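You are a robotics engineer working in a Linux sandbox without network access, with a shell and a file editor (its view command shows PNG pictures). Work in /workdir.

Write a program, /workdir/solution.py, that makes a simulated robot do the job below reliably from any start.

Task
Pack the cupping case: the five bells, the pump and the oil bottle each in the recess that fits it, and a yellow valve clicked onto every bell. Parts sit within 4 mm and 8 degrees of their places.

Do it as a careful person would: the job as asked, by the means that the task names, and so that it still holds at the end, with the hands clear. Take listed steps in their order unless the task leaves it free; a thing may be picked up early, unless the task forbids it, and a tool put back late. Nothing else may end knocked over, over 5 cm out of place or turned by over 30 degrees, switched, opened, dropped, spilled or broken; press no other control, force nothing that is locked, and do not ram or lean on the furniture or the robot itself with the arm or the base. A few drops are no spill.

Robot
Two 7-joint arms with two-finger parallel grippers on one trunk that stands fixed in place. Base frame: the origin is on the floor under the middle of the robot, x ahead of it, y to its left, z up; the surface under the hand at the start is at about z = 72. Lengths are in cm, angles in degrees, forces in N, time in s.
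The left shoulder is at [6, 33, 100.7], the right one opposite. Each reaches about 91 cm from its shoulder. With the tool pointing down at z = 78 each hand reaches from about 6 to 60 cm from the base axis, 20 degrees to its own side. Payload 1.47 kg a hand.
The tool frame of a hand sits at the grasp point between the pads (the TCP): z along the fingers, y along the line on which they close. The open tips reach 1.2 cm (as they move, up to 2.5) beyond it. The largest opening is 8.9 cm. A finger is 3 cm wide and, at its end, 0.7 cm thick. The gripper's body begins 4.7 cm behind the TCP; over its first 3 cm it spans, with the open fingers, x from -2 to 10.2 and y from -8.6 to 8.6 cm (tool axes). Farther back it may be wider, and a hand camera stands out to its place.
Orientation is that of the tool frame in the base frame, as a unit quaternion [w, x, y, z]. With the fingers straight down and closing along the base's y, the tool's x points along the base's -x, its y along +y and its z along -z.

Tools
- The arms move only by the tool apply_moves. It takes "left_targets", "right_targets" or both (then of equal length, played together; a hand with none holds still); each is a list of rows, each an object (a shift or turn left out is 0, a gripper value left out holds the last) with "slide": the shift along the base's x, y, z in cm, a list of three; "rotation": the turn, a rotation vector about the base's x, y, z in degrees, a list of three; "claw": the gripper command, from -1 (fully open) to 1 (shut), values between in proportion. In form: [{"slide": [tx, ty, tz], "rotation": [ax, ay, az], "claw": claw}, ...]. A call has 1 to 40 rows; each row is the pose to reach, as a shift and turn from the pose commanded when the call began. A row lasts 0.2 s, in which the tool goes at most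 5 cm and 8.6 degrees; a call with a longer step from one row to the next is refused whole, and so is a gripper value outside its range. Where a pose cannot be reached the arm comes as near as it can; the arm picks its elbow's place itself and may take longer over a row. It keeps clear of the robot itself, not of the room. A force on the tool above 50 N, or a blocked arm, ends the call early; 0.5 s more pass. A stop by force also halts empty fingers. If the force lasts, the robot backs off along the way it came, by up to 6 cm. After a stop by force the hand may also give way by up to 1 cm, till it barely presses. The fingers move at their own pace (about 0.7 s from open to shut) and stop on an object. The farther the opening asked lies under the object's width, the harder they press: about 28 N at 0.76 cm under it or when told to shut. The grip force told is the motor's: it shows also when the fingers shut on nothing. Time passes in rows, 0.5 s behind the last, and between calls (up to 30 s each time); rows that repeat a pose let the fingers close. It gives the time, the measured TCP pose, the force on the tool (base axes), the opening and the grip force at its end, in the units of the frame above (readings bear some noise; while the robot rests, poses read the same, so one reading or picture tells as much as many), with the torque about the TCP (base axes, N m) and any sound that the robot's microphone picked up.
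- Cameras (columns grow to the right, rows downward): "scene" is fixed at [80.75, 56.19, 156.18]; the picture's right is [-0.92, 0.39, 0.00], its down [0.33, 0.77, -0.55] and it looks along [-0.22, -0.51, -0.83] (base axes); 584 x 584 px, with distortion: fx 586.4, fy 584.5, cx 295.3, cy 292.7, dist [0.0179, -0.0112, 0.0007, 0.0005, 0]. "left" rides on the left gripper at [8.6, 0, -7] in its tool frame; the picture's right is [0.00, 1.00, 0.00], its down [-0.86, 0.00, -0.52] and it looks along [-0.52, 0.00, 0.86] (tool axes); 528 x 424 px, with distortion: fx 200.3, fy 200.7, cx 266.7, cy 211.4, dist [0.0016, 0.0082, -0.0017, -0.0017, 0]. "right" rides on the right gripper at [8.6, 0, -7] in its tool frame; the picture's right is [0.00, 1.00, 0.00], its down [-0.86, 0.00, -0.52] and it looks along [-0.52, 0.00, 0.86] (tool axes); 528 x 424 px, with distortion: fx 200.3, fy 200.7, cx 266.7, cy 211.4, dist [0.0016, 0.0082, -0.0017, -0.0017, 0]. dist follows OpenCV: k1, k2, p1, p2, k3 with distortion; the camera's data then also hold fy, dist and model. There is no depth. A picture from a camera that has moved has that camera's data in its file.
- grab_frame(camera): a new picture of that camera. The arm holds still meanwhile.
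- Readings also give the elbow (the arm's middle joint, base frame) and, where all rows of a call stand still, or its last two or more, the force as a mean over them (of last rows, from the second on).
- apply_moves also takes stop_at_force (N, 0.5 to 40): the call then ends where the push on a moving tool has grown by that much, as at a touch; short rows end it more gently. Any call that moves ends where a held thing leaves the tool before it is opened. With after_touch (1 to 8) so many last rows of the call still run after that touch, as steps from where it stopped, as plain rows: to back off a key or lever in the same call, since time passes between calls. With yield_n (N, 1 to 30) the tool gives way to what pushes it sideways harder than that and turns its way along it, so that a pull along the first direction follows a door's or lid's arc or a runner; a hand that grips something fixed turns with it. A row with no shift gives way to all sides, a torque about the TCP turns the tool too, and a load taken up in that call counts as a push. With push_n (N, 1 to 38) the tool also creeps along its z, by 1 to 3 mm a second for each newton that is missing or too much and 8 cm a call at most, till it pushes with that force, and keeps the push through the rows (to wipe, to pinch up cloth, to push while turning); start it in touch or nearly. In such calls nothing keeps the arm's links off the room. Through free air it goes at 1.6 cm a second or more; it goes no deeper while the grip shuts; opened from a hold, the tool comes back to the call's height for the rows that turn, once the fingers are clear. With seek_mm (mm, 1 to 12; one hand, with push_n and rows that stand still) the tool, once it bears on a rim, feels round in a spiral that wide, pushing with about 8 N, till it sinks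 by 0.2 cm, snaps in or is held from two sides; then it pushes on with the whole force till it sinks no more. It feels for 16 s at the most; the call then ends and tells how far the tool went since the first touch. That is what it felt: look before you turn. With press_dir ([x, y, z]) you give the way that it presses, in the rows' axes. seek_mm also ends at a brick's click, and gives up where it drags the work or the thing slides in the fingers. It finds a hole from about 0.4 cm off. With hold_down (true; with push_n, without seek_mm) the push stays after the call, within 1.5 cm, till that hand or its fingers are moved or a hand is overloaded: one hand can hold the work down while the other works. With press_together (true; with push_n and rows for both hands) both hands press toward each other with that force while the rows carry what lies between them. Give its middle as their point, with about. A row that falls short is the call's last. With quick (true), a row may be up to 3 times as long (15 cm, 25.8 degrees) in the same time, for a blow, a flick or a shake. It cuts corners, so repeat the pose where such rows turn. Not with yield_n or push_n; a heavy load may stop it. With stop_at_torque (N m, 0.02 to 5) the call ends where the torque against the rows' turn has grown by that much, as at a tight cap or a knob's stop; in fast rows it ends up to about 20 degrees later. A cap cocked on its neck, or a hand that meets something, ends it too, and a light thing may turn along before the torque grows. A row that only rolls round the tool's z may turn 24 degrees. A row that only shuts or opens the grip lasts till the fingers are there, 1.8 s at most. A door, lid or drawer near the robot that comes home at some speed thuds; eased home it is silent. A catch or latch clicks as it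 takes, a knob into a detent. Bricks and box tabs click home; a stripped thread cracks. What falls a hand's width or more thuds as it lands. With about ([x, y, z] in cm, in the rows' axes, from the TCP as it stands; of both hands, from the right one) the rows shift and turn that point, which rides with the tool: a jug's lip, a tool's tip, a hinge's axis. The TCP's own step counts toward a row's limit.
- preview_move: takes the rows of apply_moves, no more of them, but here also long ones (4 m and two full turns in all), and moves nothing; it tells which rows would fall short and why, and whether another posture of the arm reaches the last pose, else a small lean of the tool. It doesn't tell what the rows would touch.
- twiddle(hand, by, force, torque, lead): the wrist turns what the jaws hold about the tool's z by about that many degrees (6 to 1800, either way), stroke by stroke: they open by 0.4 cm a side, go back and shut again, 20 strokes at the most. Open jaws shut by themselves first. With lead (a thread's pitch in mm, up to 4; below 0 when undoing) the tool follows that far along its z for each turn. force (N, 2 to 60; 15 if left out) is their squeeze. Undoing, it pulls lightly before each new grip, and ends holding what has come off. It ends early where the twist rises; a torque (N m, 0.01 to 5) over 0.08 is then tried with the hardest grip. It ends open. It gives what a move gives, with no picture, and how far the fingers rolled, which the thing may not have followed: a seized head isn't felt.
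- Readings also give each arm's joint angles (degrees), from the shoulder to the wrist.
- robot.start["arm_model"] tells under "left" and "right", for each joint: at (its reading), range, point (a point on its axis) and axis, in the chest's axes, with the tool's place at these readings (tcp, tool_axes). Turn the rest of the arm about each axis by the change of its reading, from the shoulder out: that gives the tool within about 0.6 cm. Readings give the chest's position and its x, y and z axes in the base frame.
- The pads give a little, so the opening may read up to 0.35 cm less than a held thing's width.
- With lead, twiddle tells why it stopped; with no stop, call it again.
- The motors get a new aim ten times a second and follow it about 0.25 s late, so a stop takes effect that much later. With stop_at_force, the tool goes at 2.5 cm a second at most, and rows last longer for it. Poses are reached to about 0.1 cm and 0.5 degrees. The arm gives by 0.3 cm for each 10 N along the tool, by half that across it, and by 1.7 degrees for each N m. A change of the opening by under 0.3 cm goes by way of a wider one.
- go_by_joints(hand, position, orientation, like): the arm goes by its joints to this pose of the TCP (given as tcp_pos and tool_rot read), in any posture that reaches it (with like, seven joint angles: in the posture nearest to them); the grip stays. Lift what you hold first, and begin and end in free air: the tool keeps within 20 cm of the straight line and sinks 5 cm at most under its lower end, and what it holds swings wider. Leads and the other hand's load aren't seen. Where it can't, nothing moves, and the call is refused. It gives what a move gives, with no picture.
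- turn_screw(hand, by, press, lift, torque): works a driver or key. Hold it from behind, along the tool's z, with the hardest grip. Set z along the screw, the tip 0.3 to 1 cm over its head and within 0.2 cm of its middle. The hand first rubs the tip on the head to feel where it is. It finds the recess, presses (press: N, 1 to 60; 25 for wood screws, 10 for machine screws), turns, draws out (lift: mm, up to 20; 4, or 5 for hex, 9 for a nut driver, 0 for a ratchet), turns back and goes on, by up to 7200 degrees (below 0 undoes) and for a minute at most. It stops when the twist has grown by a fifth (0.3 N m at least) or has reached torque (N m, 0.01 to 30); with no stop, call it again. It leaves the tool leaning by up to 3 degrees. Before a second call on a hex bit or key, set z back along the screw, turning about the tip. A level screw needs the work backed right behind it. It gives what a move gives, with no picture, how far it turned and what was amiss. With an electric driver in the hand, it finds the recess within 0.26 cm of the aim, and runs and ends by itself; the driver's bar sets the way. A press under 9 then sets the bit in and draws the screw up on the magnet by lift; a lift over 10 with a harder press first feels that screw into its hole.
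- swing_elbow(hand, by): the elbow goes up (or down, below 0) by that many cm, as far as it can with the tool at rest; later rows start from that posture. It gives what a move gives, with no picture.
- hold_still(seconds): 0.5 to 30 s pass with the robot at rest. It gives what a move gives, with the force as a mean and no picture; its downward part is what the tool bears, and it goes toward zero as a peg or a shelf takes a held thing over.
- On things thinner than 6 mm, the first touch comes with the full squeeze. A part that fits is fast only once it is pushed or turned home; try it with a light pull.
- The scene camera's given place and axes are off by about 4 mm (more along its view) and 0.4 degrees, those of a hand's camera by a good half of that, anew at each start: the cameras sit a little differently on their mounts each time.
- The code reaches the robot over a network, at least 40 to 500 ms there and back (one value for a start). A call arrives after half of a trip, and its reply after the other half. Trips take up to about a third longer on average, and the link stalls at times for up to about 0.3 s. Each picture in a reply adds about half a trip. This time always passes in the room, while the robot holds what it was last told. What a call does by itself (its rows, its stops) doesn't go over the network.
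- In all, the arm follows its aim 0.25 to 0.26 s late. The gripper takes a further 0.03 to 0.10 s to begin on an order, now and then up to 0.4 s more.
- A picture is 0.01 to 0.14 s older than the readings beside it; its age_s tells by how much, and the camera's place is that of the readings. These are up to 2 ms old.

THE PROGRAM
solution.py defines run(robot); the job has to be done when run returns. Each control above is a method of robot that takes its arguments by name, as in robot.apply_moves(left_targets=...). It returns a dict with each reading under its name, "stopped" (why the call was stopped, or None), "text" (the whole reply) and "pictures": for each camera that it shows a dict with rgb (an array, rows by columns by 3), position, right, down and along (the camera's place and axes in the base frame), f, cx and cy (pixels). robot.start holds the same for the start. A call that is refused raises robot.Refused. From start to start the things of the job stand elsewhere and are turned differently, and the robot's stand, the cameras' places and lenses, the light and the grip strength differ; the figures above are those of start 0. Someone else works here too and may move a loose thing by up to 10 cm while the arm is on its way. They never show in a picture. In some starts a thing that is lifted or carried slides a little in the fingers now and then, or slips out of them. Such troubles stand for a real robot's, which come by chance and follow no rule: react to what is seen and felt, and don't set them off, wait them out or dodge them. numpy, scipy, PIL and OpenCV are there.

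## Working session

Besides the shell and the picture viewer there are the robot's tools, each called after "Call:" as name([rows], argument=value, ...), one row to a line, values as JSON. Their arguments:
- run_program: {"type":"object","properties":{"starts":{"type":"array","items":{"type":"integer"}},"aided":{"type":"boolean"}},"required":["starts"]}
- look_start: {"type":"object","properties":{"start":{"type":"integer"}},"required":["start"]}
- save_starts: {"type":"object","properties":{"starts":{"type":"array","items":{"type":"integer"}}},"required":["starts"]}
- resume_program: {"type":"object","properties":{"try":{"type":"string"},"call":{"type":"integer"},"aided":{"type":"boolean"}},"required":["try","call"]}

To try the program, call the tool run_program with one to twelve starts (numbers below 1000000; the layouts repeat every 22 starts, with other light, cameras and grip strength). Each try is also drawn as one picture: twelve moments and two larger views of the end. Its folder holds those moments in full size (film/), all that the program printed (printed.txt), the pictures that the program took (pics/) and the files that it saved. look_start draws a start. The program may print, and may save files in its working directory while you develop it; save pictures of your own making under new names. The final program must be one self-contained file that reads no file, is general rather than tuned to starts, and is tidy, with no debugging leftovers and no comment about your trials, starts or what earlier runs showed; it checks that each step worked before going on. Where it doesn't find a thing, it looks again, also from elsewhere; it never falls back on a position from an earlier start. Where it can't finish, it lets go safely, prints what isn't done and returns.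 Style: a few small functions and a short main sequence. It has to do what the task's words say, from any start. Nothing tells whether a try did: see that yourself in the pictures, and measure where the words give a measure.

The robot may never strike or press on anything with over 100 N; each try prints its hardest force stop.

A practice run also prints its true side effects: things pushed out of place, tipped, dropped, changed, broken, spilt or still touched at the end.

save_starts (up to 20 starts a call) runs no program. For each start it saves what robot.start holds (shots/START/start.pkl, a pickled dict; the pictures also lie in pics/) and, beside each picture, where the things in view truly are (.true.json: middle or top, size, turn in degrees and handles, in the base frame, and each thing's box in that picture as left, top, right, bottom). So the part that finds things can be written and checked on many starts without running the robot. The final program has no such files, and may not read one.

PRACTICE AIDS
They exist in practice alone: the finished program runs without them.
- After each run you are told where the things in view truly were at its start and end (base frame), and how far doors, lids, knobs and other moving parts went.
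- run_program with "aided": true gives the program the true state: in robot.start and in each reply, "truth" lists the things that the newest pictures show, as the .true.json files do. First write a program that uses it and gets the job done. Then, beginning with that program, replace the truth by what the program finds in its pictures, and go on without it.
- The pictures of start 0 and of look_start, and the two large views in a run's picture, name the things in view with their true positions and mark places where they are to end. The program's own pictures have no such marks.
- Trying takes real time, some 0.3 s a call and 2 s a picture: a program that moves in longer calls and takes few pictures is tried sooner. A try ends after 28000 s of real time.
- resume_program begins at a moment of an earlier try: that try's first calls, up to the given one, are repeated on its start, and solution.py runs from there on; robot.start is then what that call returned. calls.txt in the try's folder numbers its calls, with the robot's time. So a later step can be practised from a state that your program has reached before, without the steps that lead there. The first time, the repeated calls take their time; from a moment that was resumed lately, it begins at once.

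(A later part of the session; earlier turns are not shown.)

```bash
cd /workdir; sed -n 1,560p dev/main.py
```

```text
"""Packs the cupping case.

The hand cameras survey the table, and a model of each part is fitted to its outline in the pictures. Each part is then
carried to its place, by way of a free spot if it has to be stood up or handed over. A last survey checks the result.
A pose is a 4 x 4 matrix in the base frame; lengths are in cm and angles in degrees.
"""
from collections import Counter, namedtuple
from contextlib import suppress
from functools import cache
from types import SimpleNamespace

import cv2
import numpy as np
from scipy import ndimage
from scipy.spatial.transform import Rotation

X, Y, UP = np.eye(3)
DOWNWARD = np.diag([1.0, -1.0, -1.0])
TABLE, BOARD_TOP, CASE_TOP, RECESS_FLOOR = 72.0, 72.9, 75.45, 74.1
SHOULDERS = {"left": np.array([6, 33, 100.7]), "right": np.array([6, -33, 100.7])}
PARKED_JOINTS = [0, -30, 0, 145, 0, 45, 0]
CABINET_FRONT, CABINET_BOTTOM = 21.5, 97.5
OPEN, FINGER_ROOM, PALM_ROW = 8.88, 1.1, 366
MARGINS, MARGIN_COSTS = (0.25, 0.5, 1.25), (1.2, 0.5)
TALLEST, TALLEST_PART, HOVER = 82.5, 79.5, 6
ROUNDS = 14
SNUGLY, ROUGHLY = (0.3, 0.27, 5.2), (0.5, 0.8, 25)
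SEARCH = 0.2 * np.array([(x, y, 0) for x, y in ((0, 0), (0, 1), (0, -1), (1, 0), (-1, 0), (1, 1), (-1, -1), (1, -1), (-1, 1), (0, 2), (0, -2), (2, 0), (-2, 0))])
RANDOM = np.random.default_rng(0)

# The case seen from its middle. Round recesses: bell width: (x, y, radius). Others: (x, y, half length, half width).
ROUND_RECESSES = {5.8: (4.15, 8.93, 3.0), 5.1: (4.73, -0.5, 2.65), 4.4: (4.75, -9.45, 2.3), 3.7: (-3.0, 9.92, 1.95), 3.0: (-2.21, 2.97, 1.6)}
BOTTLE_RECESS, BARREL_SLOT, HANDLE_SLOT = (-1.81, -10.02, 1.16, 1.45), (-7.2, 0.25, 1.36, 6.9), (-7.2, -7.41, 2.45, 0.76)
CASE_FACE = (0, 0, 10.5, 14)

# Survey poses of the left hand, mirrored for the right: x and y from the case's middle, z, twist, tilt.
SURVEY = [(-22, 26, 93, 0, 25), (3, 26, 91, 0, 35), (6, 4, 90, 0, 35), (-6, 0, 88, 60, 15), (-6, 0, 88, -60, 15), (-24, 2, 92, 0, 25)]

UNSEEN, WOOD, BLUE, RED, GLASS, WHITE, YELLOW, AMBER, GREEN, OTHER = (1 << k for k in range(10))
GROUND = WOOD | BLUE | RED
VALVE_HUE = np.array([0.79, 0.61, 0.08])


class Trouble(Exception):
    """A step did not work out; the table has to be looked over again."""


# Geometry

def turn(axis, degrees):
    return Rotation.from_rotvec(np.multiply.outer(degrees, axis), degrees=True).as_matrix()


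def turn_vector(axes):
    return Rotation.from_matrix(axes).as_rotvec(degrees=True)


def pose(place=(0, 0, 0), axes=np.eye(3)):
    matrix = np.zeros(np.broadcast_shapes(np.shape(place)[:-1], np.shape(axes)[:-2]) + (4, 4))
    matrix[..., :3, :3], matrix[..., :3, 3], matrix[..., 3, 3] = axes, place, 1
    return matrix


def carry(at, points):
    return points @ np.swapaxes(at[..., :3, :3], -1, -2) + at[..., None, :3, 3]


def nudged(at, step):
    return pose(at[:3, 3] + step[:3], turn(step[3:], 1) @ at[:3, :3])


def raised(at, height):
    return pose(UP * height) @ at


def distance(one, other):
    return np.linalg.norm(one[..., :3, 3] - other[..., :3, 3], axis=-1)


def lean(at):
    return np.degrees(np.arccos(at[..., 2, 2].clip(-1, 1)))


def unit(vectors):
    return vectors / np.maximum(np.linalg.norm(vectors, axis=-1, keepdims=True), 1e-9)


def grid(*axes):
    return np.stack(np.meshgrid(*axes, indexing="ij"), -1)


def pointing(heading, tilt):
    """Tool axes with the camera toward heading and the fingers tilted that way from straight down."""
    return turn(UP, heading) @ turn(Y, -tilt) @ DOWNWARD


def lathe(*rings):
    circle = turn(UP, np.arange(7.5, 360, 15)) @ X
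    return np.array([radius * circle + z * UP for z, radius in rings])


def block(half_x, half_y, low, high, corner=0.25):
    return lathe((low, corner), (high, corner)) + np.sign(lathe((0, 1))) * [half_x - corner, half_y - corner, 0]


# The hand's shape, in the tool frame

def tip_depth(opening):
    return np.sqrt(5.5 ** 2 - (opening / 2 - 0.9) ** 2) - 3.0


def fingers(opening, section):
    """Points of both fingers, from a section of (distance out from the pad, distance back from the tip)."""
    return np.array([[(x, side * (opening / 2 + out), tip_depth(opening) - back) for out, back in section for x in np.linspace(-1.5, 1.5, 4)] for side in (-1, 1)])


PAD = [(0, 0), (0.7, 0), (1.3, 0.8), (1.4, 2), (1.5, 3.1), (1.5, 4.2), (0, 1), (0, 2), (0, 3.1), (0, 4.2)]
KNUCKLE = [(0, 4.2), (1.5, 4.2), (2.4, 4.8), (3.2, 5.3), (4.0, 5.8), (4.8, 6.3), (4.2, 7.8), (0, 7.8)]
HOUSING = np.concatenate([
    [(x, y, z) for z, xs in ((-4.2, (-2.2, 0, 2.2)), (-6, (-3.2, 3.2)), (-8, (-3.6, 3.6)), (-11, (-4.2, 4.2)), (-14, (-4.5, 4.5))) for x in xs for y in np.linspace(-5.4, 5.4, 8)],
    [(x, y, z) for x, z in ((-4.8, -7.5), (-6.3, -7.5), (-6.3, -9.5), (-6.3, -12), (7, -6.8), (8.6, -5.8), (10.3, -5.7), (11.3, -7), (12, -8.6)) for y in np.linspace(-2.5, 2.5, 5)],
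    lathe((-21, 8))[0] - 3.5 * X,
])


@cache
def hand_points(width):
    """The hand around a part of this width, from the approach till the fingers are shut on it."""
    return np.concatenate([*fingers(min(width + FINGER_ROOM, OPEN), PAD + KNUCKLE[2:]), *fingers(width, [(0.5, 0)]), HOUSING])


# The parts

def tipped(*angles, rolls=(0,), step=20):
    return [heading @ turn(Y, angle) @ turn(UP, roll) for angle in angles for roll in rolls for heading in turn(UP, np.arange(0, 360, step))]


class Kind:
    """A kind of part, about its middle and with z along its axis.

    pieces: convex rings of points with their colours; rests: the ways it can lie; stops: the ways to set it down for a new grasp;
    spin: the turn about z that leaves it the same;
    closings: (axis along which the fingers can close, width there, step of the approach angle); band: the stretch of z to hold it by.
    """

    def __init__(self, name, pieces, rests, stops, spin, closings, band):
        self.name, self.pieces, self.rests, self.stops, self.width = name, pieces, np.array(rests), stops, closings[0][1]
        self.points = np.concatenate([rings.reshape(-1, 3) for _, rings in pieces])
        self.spins = pose(axes=turn(UP, np.arange(0, 360, spin)))
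        options = [self.grasps_about(axis, width, angle, band) for axis, width, step in closings for angle in range(0, 360, step)]
        self.grasps, self.grasp_costs, self.grasp_widths = map(np.array, zip(*options))

    def grasps_about(self, axis, width, angle, band):
        """Tool poses of one orientation, each with a cost for how little of the part the pads would hold."""
        across = np.cross(axis, UP) if abs(axis[2]) < 0.5 else X
        axes = np.c_[across, axis, np.cross(across, axis)] @ turn(Y, angle)
        line = np.linspace(*band, 15)[:, None] * UP
        middle = line.mean(0) if abs(axis[2]) < 0.5 else np.zeros(3)
        offsets = grid(np.linspace(-1.2, 1.2, 7), [0], tip_depth(width) - np.arange(0, 2.8, 0.22)).reshape(-1, 3)
        tools = pose(middle - offsets @ axes.T, axes)
        x, _, z = np.moveaxis(carry(np.linalg.inv(tools), line), -1, 0)
        held = (np.minimum(1.5 - abs(x), 2 - abs(tip_depth(width) - 2 - z)) / 0.7).clip(0, 1).mean(1) * (np.ptp(band) if abs(axis[2]) < 0.5 else 0.5)
        clear = carry(np.linalg.inv(tools), self.points)[..., 2].min(1) > -4
        return tools, np.where((held > 0.25) & clear, 1.2 / np.maximum(held, 0.25), np.inf), width


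def bell(width):
    wall = width / 2 - 0.1
    dome = [(z, 0.5 + (wall - 0.5) * share) for z, share in ((-2.75, 1), (0.3, 1), (0.75, 0.93), (1.42, 0.75), (1.93, 0.42), (2.2, 0))]
    pieces = [(GLASS | WHITE, lathe(*dome)), (GLASS | WHITE, lathe((-3.17, width / 2), (-2.75, width / 2))), (WHITE, lathe((2.24, 0.53), (3.15, 0.5)))]
    ends = [(UP, 6.4, 360), (-UP, 6.4, 360)] * (width < 3.5)
    return Kind(f"{width} cm bell", pieces, [np.eye(3), *tipped(14, step=90), *tipped(91, 111)], [np.eye(3), *tipped(91, step=45)], 15, [(Y, width - 0.1, 5), *ends], (-2.7, 0.2))


BELLS = {width: bell(width) for width in ROUND_RECESSES}
VALVE = Kind("valve", [(YELLOW, lathe((-1.25, 0.9), (0.22, 0.91), (0.45, 0.7))), (YELLOW, lathe((0.45, 0.19), (1.2, 0.24)))],
             [np.eye(3), *tipped(90, 126, step=30)], [np.eye(3), *tipped(90, step=45)], 15, [(Y, 1.9, 5), (UP, 2.5, 360), (-UP, 2.5, 360)], (-1.25, 0.25))
BOTTLE = Kind("oil bottle", [(AMBER | WHITE | OTHER, block(1.3, 1.0, -3.2, 1.7)), (GREEN, lathe((1.85, 0.79), (3.25, 0.79)))],
              [*tipped(0, step=30)[:6], *tipped(90, rolls=(0, 90), step=15)], [*tipped(0, step=45)[:4], *tipped(90, rolls=(0, 90), step=45)], 180, [(Y, 2.1, 5), (X, 2.7, 5), (UP, 6.5, 15), (-UP, 6.5, 15)], (-2.8, 1.6))
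PUMP = Kind("pump", [(WHITE, lathe((-4.97, 1.26), (5.0, 1.26))), (RED, lathe((-7.5, 1.15), (-4.97, 1.22))), (RED, block(2.27, 1.1, 6.33, 7.45))],
            tipped(90, rolls=(90,), step=8), tipped(90, rolls=(90,), step=45), 180, [(turn(UP, roll) @ X, 2.5, 10) for roll in (0, -9, 9, -18, 18)], (-2.5, 2.5))

SEATS = {BELLS[width]: pose([x, y, RECESS_FLOOR + 3.2 - CASE_TOP]) for width, (x, y, _) in ROUND_RECESSES.items()}
SEATS[PUMP] = pose([BARREL_SLOT[0], -0.5, RECESS_FLOOR + 1.25 - CASE_TOP], turn(X, 90))
SEATS[BOTTLE] = pose([*BOTTLE_RECESS[:2], RECESS_FLOOR + 3.25 - CASE_TOP], turn(UP, 90))
VALVE_SEAT = pose(3.4 * UP)
CAPPED = {kind: SimpleNamespace(pieces=kind.pieces[:2] + [(colours, carry(VALVE_SEAT, rings)) for colours, rings in VALVE.pieces]) for kind in BELLS.values()}
SHADED_VALVE = SimpleNamespace(pieces=[(YELLOW | AMBER, rings) for _, rings in VALVE.pieces])
DROPS = {PUMP: 0.7}  # The fingers cannot enter its slot, so it falls the last bit.


def misfit(kind, at, goal):
    """How far a part is from its goal: across, in height and in angle."""
    offset, angles = (at - goal)[:3, 3], np.linalg.norm(turn_vector((goal @ kind.spins)[:, :3, :3] @ at[:3, :3].T), axis=1)
    return np.array([np.hypot(*offset[:2]), abs(offset[2]), lean(np.linalg.inv(goal) @ at) if len(angles) > 2 else angles.min()])


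# Pictures

def colour_gains(pictures):
    """Gains that take the camera's colour cast out, judged by the wood and the board."""
    pixels = np.concatenate([picture["rgb"][:240:3, ::3].reshape(-1, 3) for picture in pictures]) + 1.0
    red, blue = np.log(pixels[:, ::2] / pixels[:, 1:2]).T
    wood, board = pixels[(red > 0) & (red < 0.45) & (blue < -0.12) & (blue > -0.7)], pixels[(blue - red > 0.1) & (blue > 0)]
    if min(len(wood), len(board)) < 50:
        return np.ones(3)
    return np.sqrt([190, 155, 110] / np.median(wood, 0) * [96, 110, 130] / np.median(board, 0))


def label_colours(rgb):
    log = np.log(cv2.GaussianBlur(rgb, (0, 0), 0.7) + 4)
    red, blue, light = log[..., 0] - log[..., 1], log[..., 2] - log[..., 1], log.max(2)
    rules = {
        UNSEEN: light < 2.5,
        GREEN: (red < 0) & (blue < -0.07) & (red + blue < -0.17),
        RED: (red > 0.42) & (blue > -0.3),
        YELLOW: (red > 0.05) & (red < 0.42) & (blue < np.maximum(-0.85, -0.4 - 1.6 * red)),
        AMBER: red > 0.28,
        BLUE: (red < -0.03) & (blue > 0.095),
        GLASS: (red < -0.03) & (red > -0.25),
        WHITE: (abs(red) < 0.1) & (abs(blue) < 0.14),
        WOOD: (red > 0.08) & (abs(blue + 1.6 * red) < 0.22),
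    }
    return np.select(list(rules.values()), list(rules), OTHER).astype(np.uint16)


def hull_of(pixels):
    return cv2.convexHull(pixels.clip(-2000, 2000).round().astype(np.int32))


class View:
    """An undistorted, colour-labelled picture of a hand camera, with the hand itself masked out."""

    def __init__(self, picture, gains, mount, ground=None):
        self.hand, self.ground = picture["hand"], ground
        self.lens = np.array([[picture["f"], 0, picture["cx"]], [0, picture["fy"], picture["cy"]], [0, 0, 1]])
        maps = cv2.initUndistortRectifyMap(self.lens, np.array(picture["dist"]), None, self.lens, picture["rgb"].shape[1::-1], cv2.CV_32FC1)
        balanced = picture["rgb"] * np.where(picture["rgb"].min(2, keepdims=True) > 235, gains.mean(), gains)
        self.rgb = cv2.remap(balanced.astype(np.float32), *maps, cv2.INTER_CUBIC).clip(0)
        self.nominal = pose(picture["position"], np.array([picture[axis] for axis in ("right", "down", "along")]).T)
        self.mount(mount)
        hand = np.zeros(self.rgb.shape[:2], np.uint8)
        for piece in (*fingers(picture["opening"], PAD), *fingers(picture["opening"], KNUCKLE)):
            cv2.fillConvexPoly(hand, hull_of(self.project(carry(picture["tool"], piece))), 1)
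        self.labels = label_colours(self.rgb)
        self.labels[(cv2.dilate(hand, np.ones((17, 17))) > 0) & (self.rgb.max(2) < 75)] = UNSEEN
        self.labels[PALM_ROW:] = self.labels[0] = self.labels[:, [0, -1]] = UNSEEN

    def mount(self, error):
        at = self.nominal @ nudged(pose(), error)
        self.place, self.axes = at[:3, 3], at[:3, :3]

    def project(self, points):
        rays = (points - self.place) @ (self.axes @ self.lens.T)
        return rays[..., :2] / np.maximum(rays[..., 2:], 0.01)

    def pixels_per_cm(self, at):
        return self.lens[0, 0] / max(5, (at[:3, 3] - self.place) @ self.axes[:, 2])

    def label_at(self, pixels):
        rows, columns = self.labels.shape
        return self.labels[(pixels[..., 1] + 0.5).clip(0, rows - 1).astype(int), (pixels[..., 0] + 0.5).clip(0, columns - 1).astype(int)]

    def behind_case(self, points):
        entries = points + (self.place - points) * (CASE_TOP - points[:, 2:]) / (self.place[2] - points[:, 2:])
        return (points[:, 2] < CASE_TOP - 0.25) & (height_at(self.ground, entries) > CASE_TOP - 0.1)

    def shows(self, at):
        return self.label_at(self.project(at[:3, 3])) != UNSEEN and (at[:3, 3] - self.place) @ self.axes[:, 2] > 5


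def labels_at(views, points):
    return np.array([view.label_at(view.project(points)) for view in views])


def share(labels, colours):
    """Of the views that see a point, the share that see it in one of these colours."""
    return ((labels & colours) > 0).sum(0) / ((labels != UNSEEN).sum(0) + 0.3)


def nearest(views, at, count=5):
    return sorted((view for view in views if view.shows(at)), key=lambda view: np.linalg.norm(view.place - at[:3, 3]))[:count]


# Fitting outlines to edges

Edges = namedtuple("Edges", "points rates offsets found seen")


def find_edges(view, points, normals, reach, colours=None):
    """Looks up to reach px along each normal for the border of these colours, or else of the case's bright red top.

    offsets tell how far out it lies (px), rates how many px that changes for each cm the point moves along x, y and z.
    """
    def beside(mask, outward):
        return ndimage.convolve1d((mask > 0) * 1.0, ([0] * 8 + [0.2] * 5)[::-1 if outward else 1], 1, mode="nearest")

    pixels, steps, each = view.project(points), np.arange(-reach - 3, reach + 3.1, 0.5), np.arange(len(points))
    probes = (pixels[:, None] + steps[:, None] * normals[:, None]).astype(np.float32)
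    labels = view.label_at(probes)
    slope = 2 * ndimage.gaussian_filter1d(cv2.remap(view.rgb, probes[..., 0], probes[..., 1], cv2.INTER_LINEAR), 1.5, 1, 1, mode="nearest")
    if colours is None:
        strength = (slope[..., 1] - slope[..., 0]) * (beside(labels & RED, False) > 0.7) * (beside(labels & (GLASS | YELLOW), True) < 0.5)
    else:
        shading = 0.85 * (slope @ VALVE_HUE)[..., None] * VALVE_HUE * (colours == YELLOW)
        strength = np.linalg.norm(slope - shading, axis=2) * (beside(labels & colours, False) - beside(labels & colours, True))
    strength = strength.clip(0) * ~ndimage.maximum_filter1d(labels == UNSEEN, 9, 1)
    best = (strength * np.exp(-(steps / reach) ** 2))[:, 6:-6].argmax(1) + 6
    before, peak, after = (strength[each, best + k] for k in (-1, 0, 1))
    offsets = steps[best] + (0.25 * (after - before) / np.maximum(2 * peak - before - after, 1e-6)).clip(-0.5, 0.5)
    rates = np.stack([((view.project(points + 0.01 * axis) - pixels) * normals).sum(1) * 100 for axis in np.eye(3)], 1)
    seen = (labels[:, abs(steps) < 2.1] != UNSEEN).all(1) & ((colours != RED) | (labels[:, -1] & (WOOD | BLUE | WHITE) > 0))
    if colours:
        seen &= ~view.behind_case(points)
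    return Edges(points, rates, offsets, seen & (peak > 3), seen)


def outline(view, points):
    """Evenly spread points on a convex piece's outline in a view, with their outward normals."""
    pixels = view.project(points)
    corners = cv2.convexHull(pixels.astype(np.float32), returnPoints=False)[:, 0]
    corners = np.r_[corners, corners[0]]
    sides = np.diff(pixels[corners], axis=0)
    way = np.r_[0, np.linalg.norm(sides, axis=1).cumsum()]
    marks = np.linspace(0, way[-1], int(np.clip(way[-1] / 3, 8, 70)), endpoint=False)
    normals = unit(sides[np.searchsorted(way, marks, "right") - 1][:, ::-1] * [1, -1])
    return np.stack([np.interp(marks, way, column) for column in points[corners].T], 1), normals


def outlines(view, kind, at):
    """Each piece's outline, less what lies within another piece that is in front of it or of the same colour."""
    eye = (view.place - at[:3, 3]) @ at[:3, 2]
    pieces = [(colours, rings[:, 0, 2], *outline(view, carry(at, rings.reshape(-1, 3)))) for colours, rings in kind.pieces]
    for colours, levels, points, normals in pieces:
        free = np.ones(len(points), bool)
        for other_colours, other_levels, others, sides in pieces:
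            in_front = eye > levels.max() if other_levels.mean() > levels.mean() else eye < levels.min()
            if others is not points and (in_front or other_colours == colours):
                free &= (view.project(points) @ sides.T - (view.project(others) * sides).sum(1)).max(1) > 0
        if free.any():
            yield colours, points[free], normals[free]


def joined(edges):
    return Edges(*map(np.concatenate, zip(*edges)))


def part_edges(view, kind, at, reach):
    pixels = max(2, round(reach * view.pixels_per_cm(at)))
    return joined(find_edges(view, points, normals, pixels, colours) for colours, points, normals in outlines(view, kind, at))


def levers(edges, pivot):
    """How the found edges' offsets change with a shift and a turn about the pivot."""
    return np.c_[edges.rates, np.radians(np.cross(edges.points - pivot, edges.rates))][edges.found]


def robust_step(rows, offsets, scale, prior, pull):
    """The step that best explains the offsets, outliers aside, against a prior that draws it toward pull."""
    step = np.zeros(len(pull))
    for spread in (4 * scale, 2 * scale, scale, scale):
        weighted = rows.T / (1 + ((offsets - rows @ step) / spread) ** 2)
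        step = np.linalg.solve(weighted @ rows + prior, weighted @ offsets + prior @ pull)
    return step


def fit(views, kind, start, spread, frame=np.eye(3)):
    """Moves a part from start, which is trusted to spread (cm, then degrees, along frame's axes), onto its edges."""
    axes = np.kron(np.eye(2), frame)
    at, moved, prior = start, np.zeros(6), 4 * axes / np.square(spread) @ axes.T
    for reach in (0.6, 0.4, 0.25, 0.15, 0.15):
        edges = joined(part_edges(view, kind, at, reach) for view in views)
        step = robust_step(levers(edges, at[:3, 3]), edges.offsets[edges.found], 4 * reach, prior, -moved)
        at, moved = nudged(at, step), moved + step
    return at


def support(views, kind, at):
    """The share of the part's visible outline that lies on an edge of its colours."""
    edges = joined(part_edges(view, kind, at, 0.25) for view in views)
    close = abs(edges.offsets) < np.maximum(1, 0.1 * np.linalg.norm(edges.rates, axis=1))
    return (edges.found & close).sum() / (edges.seen.sum() + 10)


def mismatch(views, kind, at):
    """The share of the part's visible outline that has ground just inside it or the part's colours just outside."""
    marks = []
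    for view in views:
        for colours, points, normals in outlines(view, kind, at):
            inside, outside = (view.label_at(view.project(points) + step * view.pixels_per_cm(at) * normals) for step in (-0.15, 0.2))
            marks += list(((inside & GROUND) | (outside & colours))[(inside != UNSEEN) & ~view.behind_case(points)])
    return np.count_nonzero(marks) / (len(marks) + 1)


@cache
def case_outline():
    """Points along the edges of the case's red top, each with its direction away from the red."""
    ring = lathe((0, 1))[0]
    marks = [([x, y, 0] + radius * way, -way) for x, y, radius in ROUND_RECESSES.values() for way in ring]
    for (x, y, *half), sense in ((BOTTLE_RECESS, -1), (BARREL_SLOT, -1), (HANDLE_SLOT, -1), (CASE_FACE, 1)):
        for way, along in ((X, Y), (Y, X), (-X, Y), (-Y, X)):
            marks += [([x, y, 0] + (way + t * along) * [*half, 0], sense * way) for t in np.linspace(-0.8, 0.8, 3 + int(2 * along[:2] @ half))]
    return np.array(marks).transpose(1, 0, 2)


def case_edges(view, case, reach):
    points, outward = carry(case, case_outline()[0]), case_outline()[1] @ case[:3, :3].T
    along = view.project(points + 0.01 * np.cross(UP, outward)) - view.project(points)
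    return find_edges(view, points, unit(along[:, ::-1] * [-1, 1]), reach)


def fit_case(views, case, mounts, play=0.35):
    """Fits the case's pose, and within play the cameras' errors on their mounts, to the case's edges."""
    prior, errors = np.diag(1 / np.r_[1, 1, 1e-4, 1e-3, 1e-3, 3, [play] * 12] ** 2), np.zeros((2, 6))
    for reach in (7, 5, 4, 3, 2, 2):
        rows, offsets = [], []
        for view in views:
            edges = case_edges(view, case, reach)
            own = (-levers(edges, view.place).reshape(-1, 2, 3) @ view.axes).reshape(-1, 6)
            rows.append(np.hstack([levers(edges, case[:3, 3])] + [own * (hand == view.hand) for hand in mounts]))
            offsets += list(edges.offsets[edges.found])
        step = robust_step(np.vstack(rows), np.array(offsets), reach / 5, prior, -np.r_[np.zeros(6), errors.ravel()])
        case, errors = nudged(case, step[:6]), errors + step[6:].reshape(2, 6)
        fitted = {hand: mounts[hand] + error for hand, error in zip(mounts, errors)}
        for view in views:
            view.mount(fitted[view.hand])
    return case, fitted, (np.abs(offsets) < 0.7).sum()


# Height maps of the table

CELL, CORNER = 0.25, np.array([20.0, -70.0])
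PLAN = grid(np.arange(CORNER[0], 110, CELL), np.arange(CORNER[1], 70, CELL), [0.0])[:, :, 0]


def height_at(heights, points):
    cells = ((points[..., :2] - CORNER) / CELL + 0.5).astype(np.int32)
    return heights[cells[..., 0].clip(0, len(heights) - 1), cells[..., 1].clip(0, heights.shape[1] - 1)]


def draw(heights, points, height):
    cv2.fillConvexPoly(heights, hull_of((points.reshape(-1, 3)[:, 1::-1] - CORNER[::-1]) / CELL), float(height))


def disc(radius):
    return cv2.getStructuringElement(cv2.MORPH_ELLIPSE, (2 * round(radius / CELL) + 1,) * 2)


def rectangle_of(views, colour, height):
    """The pose and half sizes of the rectangle around the largest patch of a colour; its long side is along y."""
    mask = share(labels_at(views, PLAN + height * UP), colour) > 0.5
    patches, count = ndimage.label(cv2.morphologyEx(mask.astype(np.uint8), cv2.MORPH_OPEN, disc(0.25)))
    if not count:
        raise Trouble("the case and its board are not in sight")
    middle, size, angle = cv2.minAreaRect(np.argwhere(patches == np.bincount(patches[patches > 0]).argmax()).astype(np.int32))
    heading = (angle + 90 * (size[0] > size[1]) + 90) % 180 - 90
    return pose([*(CORNER + np.array(middle) * CELL), height], turn(UP, heading)), np.sort(size) * CELL / 2


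def ground_heights(views, case):
    heights = np.full(PLAN.shape[:2], TABLE, np.float32)
    board, half = rectangle_of(views, BLUE, BOARD_TOP)
    draw(heights, carry(board, block(*half + 0.4, 0, 0)), BOARD_TOP)
    draw(heights, carry(case, block(10.9, 14.4, 0, 0)), CASE_TOP)
    for x, y, radius in ROUND_RECESSES.values():
        draw(heights, carry(case, lathe((0, radius - CELL)) + [x, y, 0]), RECESS_FLOOR)
    for x, y, *half in (BOTTLE_RECESS, BARREL_SLOT, HANDLE_SLOT):
        draw(heights, carry(case, block(*np.array(half) - CELL, 0, 0) + [x, y, 0]), RECESS_FLOOR)
    return heights


def cloth_heights(points, labels, ground):
    """The heights of things beside the board that are neither wood nor as small as a part."""
    filled = (share(labels, OTHER | GREEN | YELLOW | BLUE) > 0.55) & (share(labels, WOOD) < 0.2) & (height_at(ground, points) == TABLE)
    tops, heights = (filled * points[..., 2]).max(2), np.zeros_like(ground)
    cells = ((points[:, :, 0, :2] - CORNER) / CELL + 0.5).astype(int).clip(0, np.array(ground.shape) - 1)
    heights[cells[..., 0], cells[..., 1]] = tops
    return cv2.morphologyEx(cv2.dilate(heights, np.ones((3, 3))), cv2.MORPH_OPEN, disc(2.25))


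# Finding the parts

class Part:
    def __init__(self, kind, at, views, handicap=0.0):
        self.kind, self.at, self.views = kind, at, views
        self.score = support(views, kind, at) - handicap


def peaks(points, score, blur, apart, count):
    score = ndimage.gaussian_filter(score, blur / 0.5, mode="constant")
    points, score = points[score > 0.18], score[score > 0.18]
    while score.any() and count:
        top = points[score.argmax()]
        score, count = score * (np.linalg.norm(points - top, axis=1) > apart), count - 1
        yield top


def guesses(views, kind, seed, anchor):
    """The standing poses and a few that cover most of the part's colours, with anchor (a place on its axis) near seed."""
    shifts = grid((-0.3, 0.3), (-0.3, 0.3), np.linspace(-3, 3, 7) if kind is PUMP else (-0.5, 0, 0.5)).reshape(-1, 3) - anchor * UP
    poses, score = pose(seed, kind.rests)[:, None] @ pose(shifts), 0
    for colours, rings in kind.pieces:
        middle = rings.mean((0, 1))
        labels = labels_at(views, carry(poses, np.concatenate([middle + (rings[:, ::4].reshape(-1, 3) - middle) * scale for scale in (0.45, 0.85)])))
        score += (share(labels, colours) - share(labels, GROUND & ~colours)).mean(-1) * np.ptp(rings, axis=(0, 1)).prod() ** 0.3
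    best = np.argsort(-score.max(1))[:None if kind is VALVE else 3 if kind in (BOTTLE, PUMP) else 1]
    standing = np.flatnonzero(kind.rests[:, 2, 2] == 1)
    return [poses[k, score[k].argmax()] for k in {*standing, *best}]


def interpretations(views, kind, start, floor):
    """A part fitted freely from start, and one fitted as resting on the floor in the way that start does."""
    def gap(at):
        points = carry(at, kind.points)
        return (points[:, 2] - height_at(floor, points)).min()

    def doubt(at):
        """A valve's edges alone tell little of how it lies. It mostly stands, and on level ground it cannot keep a lean."""
        if kind is not VALVE:
            return 0
        level = np.ptp(height_at(floor, carry(at, kind.points))) == 0
        return mismatch(views, kind, at) + 0.04 * (lean(at) > 45) + 0.2 * (level and abs(lean(kind.rests) - lean(at)).min() > 3)

    free = fit(views, kind, start, [1, 1, 1, 15, 15, 15])
    resting = pose(free[:3, 3], start[:3, :3])
    resting = fit(views, kind, raised(resting, -gap(resting)), [1, 1, 0.02, 0.3, 0.3, 20])
    sunk = max(0, -gap(free) - 0.15)
    return [Part(kind, free, views, 0.07 + 0.5 * sunk + doubt(free)), Part(kind, resting, views, 0.14 * (kind is PUMP) + doubt(resting))]


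def seated(views, kind, goal):
    """A part fitted close to its goal; a bell may have its valve on."""
    spread = [0.2, 0.2, 0.3, 8, 8, 2] if kind is VALVE and len(views) > 1 else [0.2, 0.2, 0.03, 1, 1, 2]
    shapes = [kind, CAPPED[kind]] if kind in CAPPED else [kind]
    part = max((Part(shape, fit(views, shape, goal, spread), views) for shape in shapes), key=lambda part: part.score)
    part.kind = kind
    return part


def distinct(candidates):
    """The best candidates that do not overlap, no more of a kind than there are."""
    parts = []
    for part in sorted(candidates, key=lambda part: -part.score):
        apart = all(distance(part.at, other.at) > (0.75 * min(part.kind.width, other.kind.width)) + 0.3 * abs(part.kind.width - other.kind.width) for other in parts)
        if part.score > 0.33 and apart and sum(other.kind is part.kind for other in parts) < (len(BELLS) if part.kind is VALVE else 1):
            parts.append(part)
    return parts


class Table:
    """What a survey shows: the case, the ground, the cloths and the parts."""

    def __init__(self, views, case):
        self.case, self.ground = case, ground_heights(views, case)
        self.floor = cv2.erode(self.ground, disc(0.25))
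        for view in views:
            view.ground = self.ground
        points = grid(np.arange(26, case[0, 3] + 31, 0.5), case[1, 3] + np.arange(-52, 52, 0.5), TABLE + np.arange(0.25, 10.5, 0.5))
        labels = labels_at(views, points)
        self.cloth = cloth_heights(points, labels, self.ground)
```

```bash
cd /workdir; sed -n 560,840p dev/main.py
```

```text
        self.cloth = cloth_heights(points, labels, self.ground)
        solid = (share(labels, GROUND) < 0.3) & (height_at(self.cloth, points) == 0) & (points[..., 2] > height_at(self.floor, points))
        candidates = [seated(near, kind, case @ seat) for kind, seat in SEATS.items() if (near := nearest(views, case @ seat))]
        for kinds, colour, anchor, *size in ((BELLS.values(), GLASS, -0.5, 0.8, 4, 8), ([VALVE], YELLOW, -0.4, 0.4, 1.8, 12), ([BOTTLE], GREEN, 2.5, 0.3, 2, 3), ([BOTTLE], AMBER, -0.7, 0.6, 3, 2), ([PUMP], WHITE, -0.3, 0.7, 4, 4)):
            for seed in peaks(points, share(labels, colour) * solid, *size):
                near = nearest(views, pose(seed))
                for kind in kinds if len(near) > 1 else ():
                    for start in guesses(near, kind, seed, anchor):
                        candidates += interpretations(near, kind, start, self.floor)
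        necks = [part.at @ VALVE_SEAT for part in distinct(candidates) if part.kind in BELLS.values()]
        self.parts = distinct(candidates + [seated(near, VALVE, neck) for neck in necks if (near := nearest(views, neck))])

    def heights(self, without=None):
        tops = np.zeros_like(self.ground)
        rings = [carry(part.at, piece) for part in self.parts if part is not without for _, piece in part.kind.pieces]
        for section in sorted((piece[k:k + 2] for piece in rings for k in range(len(piece) - 1)), key=lambda section: section[..., 2].max()):
            draw(tops, section, section[..., 2].max())
        return np.maximum(self.ground, tops)

    def airspace(self):
        return cv2.dilate(np.maximum(self.heights(), self.cloth), disc(2.5))

    def surroundings(self, part):
        """Height maps of all but this part, grown by each of the margins, and of the cloths."""
        heights = self.heights(part)
        return np.dstack([cv2.dilate(heights, disc(margin)) + 0.6 * margin for margin in MARGINS] + [self.cloth])

    def free_spot(self, part):
        """A flat, roomy place on the table that both hands reach."""
        heights = np.maximum(self.heights(part), self.cloth)
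        level = ndimage.distance_transform_edt(cv2.morphologyEx(heights, cv2.MORPH_GRADIENT, disc(0.25)) == 0) * CELL
        room = ndimage.distance_transform_edt(heights < BOARD_TOP + 0.1) * CELL
        score = level.clip(0, 4.5) + 0.6 * room.clip(0, 11) - 0.15 * np.linalg.norm(PLAN - 45 * X, axis=2)
        best = np.unravel_index(np.where(PLAN[..., 0] > self.case[0, 3] - 29, score, -np.inf).argmax(), score.shape)
        return PLAN[best] + heights[best] * UP

    def part_at(self, kind, goal, limits=SNUGLY):
        return next((part for part in self.parts if part.kind is kind and (misfit(kind, part.at, goal) < limits).all()), None)

    def goal(self, job):
        """The pose that a job's part is to end in; None for a valve whose bell is not packed yet."""
        if job.kind is not VALVE:
            return self.case @ SEATS[job.kind]
        bell = self.part_at(job.bell, self.case @ SEATS[job.bell])
        return bell and pose(bell.at[:3, 3]) @ VALVE_SEAT

    def is_done(self, job):
        return self.goal(job) is not None and self.part_at(job.kind, self.goal(job)) is not None

    def jobs_left(self):
        return [job for job in JOBS if not self.is_done(job)]

    def loose(self, kind):
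        """The parts of a kind, less the valves that are on a bell."""
        mounted = [self.part_at(VALVE, part.at @ VALVE_SEAT, ROUGHLY) for part in self.parts if part.kind in BELLS.values()]
        return [part for part in self.parts if part.kind is kind and part not in mounted]

    def stranded(self):
        """The loose parts so far back that the packed bells could put them out of reach."""
        places = {part: (part.at - self.case)[:2, 3] for kind in (*SEATS, VALVE) for part in self.loose(kind)}
        return [part for part, (x, y) in places.items() if (x > 11 and abs(y) < 18) or (part.kind is VALVE and x > 4 and abs(y) < 25)]

    def follow(self, view, arm, job):
        """Corrects the poses of the case and of a job's bell from a close view."""
        bell = job.bell and self.part_at(job.bell, self.case @ SEATS[job.bell])
        case, _, agreeing = fit_case([view], self.case, dict.fromkeys(SHOULDERS, arm.mount), 0.001)
        if agreeing < 40 or distance(case, self.case) > 0.8:
            raise Trouble("the case has moved")
        self.case = case
        if bell:
            bell.at = seated([view], job.bell, case @ SEATS[job.bell]).at
        if self.goal(job) is None:
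            raise Trouble(f"the {job.bell.name} has moved")


Job = namedtuple("Job", "name kind bell")
JOBS = [Job(f"{kind.name} into its recess", kind, None) for kind in SEATS] + [Job(f"valve onto the {kind.name}", VALVE, kind) for kind in BELLS.values()]


# The arms

def bearing(hand, tools):
    return np.degrees(np.arctan2(tools[..., 1, 3] - SHOULDERS[hand][1], tools[..., 0, 3] - SHOULDERS[hand][0]))


def twist_of(hand, tools):
    """The tool's heading, counted from the line out from the shoulder."""
    heading = np.degrees(np.arctan2(tools[..., 1, 0] + tools[..., 0, 1], tools[..., 0, 0] - tools[..., 1, 1]))
    return (heading - bearing(hand, tools) + 180) % 360 - 180


def route(hand, start, end, pace):
    """Poses from start to end, eased and at most pace cm apart, in which the wrist never twists through its back."""
    ends = np.array([start, end])
    headings = bearing(hand, ends) + twist_of(hand, ends)
    first, last = np.c_[ends[:, :3, 3], turn_vector(ends[:, :3, :3] @ DOWNWARD @ turn(UP, -headings)), headings]
    change = last - first
    length = max(np.linalg.norm(change[:3]) / pace, (np.linalg.norm(change[3:6]) + abs(change[6])) / 7)
    shares = np.r_[0, np.convolve(np.ones(int(length) + 1), np.ones(3)).cumsum()]
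    steps = first + shares[:, None] / shares[-1] * change
    return pose(steps[:, :3], turn(steps[:, 3:6], 1) @ turn(UP, steps[:, 6]) @ DOWNWARD)


def reach_of(hand, tools, rise=0):
    """How far the arm is stretched from shoulder to wrist; with a rise, the least while the tool goes up that much."""
    wrist = tools[..., :3, 3] - 24.7 * tools[..., :3, 2] - SHOULDERS[hand]
    return np.hypot(np.clip(0, wrist[..., 2], wrist[..., 2] + rise), np.hypot(wrist[..., 0], wrist[..., 1]) - 7.6)


def within_reach(hand, tool, limit):
    """The tool moved in or out till the arm is neither stretched past limit nor folded up."""
    reach = reach_of(hand, tool)
    return pose(unit(SHOULDERS[hand] - tool[:3, 3]) * [1, 1, 0] * (reach - np.clip(reach, 28, limit))) @ tool


def headroom(points, case):
    """How far these points may rise before they near the cabinet that hangs behind the case."""
    return (CABINET_BOTTOM + 1.5 * (case[0, 3] + CABINET_FRONT - points[..., 0]).clip(0) - points[..., 2]).min(-1)


def drawn_back(tool, height):
    """The tool raised by about this height without the fingers sweeping sideways."""
    closing = tool[:3, 1]
    return pose(height * (UP - closing[2] * closing)) @ tool


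class Arm:
    def __init__(self, robot, hand):
        self.robot, self.hand, self.side, self.reading = robot, hand, np.sign(SHOULDERS[hand][1]), robot.start
        self.home, self.gains, self.mount = pose([40, 40 * self.side, 100], pointing(0, 10)), np.ones(3), np.zeros(6)
        self.clicked = False

    @property
    def tool(self):
        return pose(self.reading[f"{self.hand}_tcp_pos"], Rotation.from_quat(np.roll(self.reading[f"{self.hand}_tool_rot"], -1)).as_matrix())

    @property
    def opening(self):
        return self.reading[f"{self.hand}_width"]

    def holds(self):
        return self.opening > 0.4 and self.reading[f"{self.hand}_finger_force"] > 5

    def touches(self):
        return bool(self.reading["stopped"]) or np.linalg.norm(self.reading[f"{self.hand}_ft_force"]) > 4

    def rows(self, start, path):
        shifts, turns = path[:, :3, 3] - start[:3, 3], turn_vector(path[:, :3, :3] @ start[:3, :3].T)
        return {f"{self.hand}_targets": [{"slide": shift.tolist(), "rotation": vector.tolist()} for shift, vector in zip(shifts, turns)]}

    def play(self, path, **options):
        start = self.tool
        for part in np.array_split(path, -(-len(path) // 24)):
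            self.reading, start = self.robot.apply_moves(**self.rows(start, part), **options), part[-1]
            self.clicked |= "snap" in self.reading["text"]
            if self.reading["stopped"]:
                return

    def glide(self, target, pace=2.5, **options):
        self.play(route(self.hand, self.tool, target, pace)[1:], **options)

    def creep(self, target, tolerance=0.17):
        """Goes slowly to a pose and makes up for what it misses it by. Tells whether the way was free."""
        aim = target
        for _ in range(4):
            self.glide(aim, 0.45, stop_at_force=5)
            if self.touches() or distance(self.tool, target) < tolerance:
                break
            aim = pose(0.3 * (self.tool - target)[:3, 3]) @ target
        return not self.touches()

    def travel(self, target, case, airspace=None, load=np.zeros((0, 3))):
        """Goes to a pose, or to the nearest above it, high enough to clear the table's things."""
        path = route(self.hand, self.tool, target, 3)
        points = carry(path, np.r_[hand_points(round(self.opening, 1)), load])
        needed = ((TALLEST if airspace is None else height_at(airspace, points)) + 1.2 - points[..., 2]).max(1)
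        lifts = np.maximum(needed, np.minimum(TALLEST_PART + 1.2 - points[..., 2].min(1), headroom(points, case))).clip(0)
        steps = np.arange(len(path))
        path[:, 2, 3] += (lifts - 1.5 * (abs(steps - steps[:, None]) - 1).clip(0)).max(1)
        path = np.array([within_reach(self.hand, tool, 63) for tool in path])
        if distance(self.tool, path[0]) > 0.5:
            self.glide(path[0])
        if not self.reading["stopped"]:
            self.play(path[1:])
        if self.reading["stopped"] or distance(self.tool, path[-1]) > 3:
            raise Trouble(self.reading["stopped"] or f"the {self.hand} hand fell short")

    def can_reach(self, stations):
        ends = [self.tool, *stations]
        path = np.concatenate([route(self.hand, start, end, 3)[::-8][::-1] for start, end in zip(ends, ends[1:])])
        return f"{self.hand} hand would fall short" not in self.robot.preview_move(**self.rows(self.tool, path[-40:]))

    def grip(self, opening):
        self.reading = self.robot.apply_moves(**{f"{self.hand}_targets": [{"claw": float(np.clip(1 - 2 * opening / OPEN, -1, 1))}]})

    def unwind(self):
        """Takes the parked pose in the posture that leaves the wrist the most room."""
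        if distance(self.tool, self.home) > 3 or abs(np.subtract(self.reading[f"{self.hand}_joint angles"], PARKED_JOINTS)).max() > 45:
            self.glide(raised(self.tool, max(0, 98 - self.tool[2, 3])))
            orientation = np.roll(Rotation.from_matrix(self.home[:3, :3]).as_quat(), 1)
            self.reading = self.robot.go_by_joints(hand=self.hand, position=self.home[:3, 3].tolist(), orientation=orientation.tolist(), like=PARKED_JOINTS)

    def park(self, case):
        if case is not None and distance(self.tool, self.home) > 3:
            with suppress(Trouble):
                self.travel(self.home, case)
        self.unwind()

    def photograph(self):
        return dict(self.robot.grab_frame(camera=self.hand)["pictures"][self.hand], hand=self.hand, tool=self.tool, opening=self.opening)

    def look(self, table):
        return View(self.photograph(), self.gains, self.mount, table.ground)


# Looking the table over

def glance(arms):
    """The rough pose of the case, from high above the table's near edge."""
    for arm in arms:
        for heading in (0, 35 * arm.side):
            arm.glide(pose([46, 10 * arm.side, 97], pointing(heading, 45)))
            picture = arm.photograph()
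            with suppress(Trouble):
                case, half = rectangle_of([View(picture, colour_gains([picture]), arm.mount)], RED, CASE_TOP)
                if half.prod() > 80:
                    arm.park(case)
                    return case
        arm.glide(arm.home)
    raise Trouble("the case is not in sight")


def survey(arms, case, jitter):
    """Looks the table over with both hands; jitter moves the viewpoints about."""
    views = []
    for arm in arms:
        pictures = []
        for x, y, z, twist, tilt in SURVEY + jitter * RANDOM.uniform(-1, 1, (len(SURVEY), 5)) * [3, 4, 1.5, 20, 5]:
            place = pose([case[0, 3] + x, case[1, 3] + arm.side * y, z])
            arm.travel(within_reach(arm.hand, pose(place[:3, 3], pointing(bearing(arm.hand, place) + twist, tilt)), 59), case)
            pictures.append(arm.photograph())
        arm.park(case)
        arm.gains = colour_gains(pictures)
        views += [View(picture, arm.gains, np.zeros(6)) for picture in pictures]
    rough, mounts = rectangle_of(views, RED, CASE_TOP)[0], {arm.hand: np.zeros(6) for arm in arms}
    case = max((fit_case(views, start, mounts, 0.001) for start in (case, rough, rough @ pose(axes=turn(UP, 180)))), key=lambda found: found[2])[0]
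    case, mounts, _ = fit_case(views, case, mounts)
    for arm in arms:
        arm.mount = mounts[arm.hand]
    return Table(views, case)


# Choosing a grasp

class Move(namedtuple("Move", "arm width grasp start end job")):
    """A part's way from start to end in one grasp; without a job, it ends at a free spot."""

    def is_feasible(self):
        pick, place = self.start @ self.grasp, self.end @ self.grasp
        return self.arm.can_reach([drawn_back(pick, HOVER), pick, drawn_back(pick, HOVER), raised(place, HOVER), place])


def strain(hand, tools):
    """How awkward these tool poses are for an arm; infinite where it cannot take them."""
    tilt, roll = np.degrees(np.arctan2(tools[..., 2, 0], -tools[..., 2, 2])), np.degrees(np.arcsin(tools[..., 2, 1].clip(-1, 1)))
    twist, stretch, fold = twist_of(hand, tools), reach_of(hand, tools) - 57, 30 - reach_of(hand, tools, 15)
    cost = ((tilt - 20) / 40) ** 2 + (roll / 12) ** 2 + (twist / 120) ** 2 + (np.maximum(stretch, fold).clip(0) / 4) ** 2
    return np.where((tilt > -41) & (tilt < 71) & (abs(roll) < 27) & (abs(twist) < 140) & (stretch < 6.5) & (fold < 6), cost, np.inf)


def crowding(tools, width, surroundings, case):
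    """How near the hand comes to other things in these poses; infinite where it would touch something hard."""
    points = carry(tools.astype(np.float32), hand_points(width).astype(np.float32))
    depths = (height_at(surroundings, points) - points[..., 2:]).clip(0, 2)
    cost = (depths[..., 1:3].max(1) / 0.3).clip(0, 1) @ MARGIN_COSTS + 0.04 * depths[..., 3].sum(1)
    return np.where(depths[..., 0].any(1) | (headroom(points, case) < 4), np.inf, cost)


def holding_costs(arms, kind, at, surroundings, case):
    """For each arm and grasp, the least cost of holding a part at this pose, and the part's spin that gives it."""
    tools = (at @ kind.spins)[:, None, None] @ kind.grasps
```

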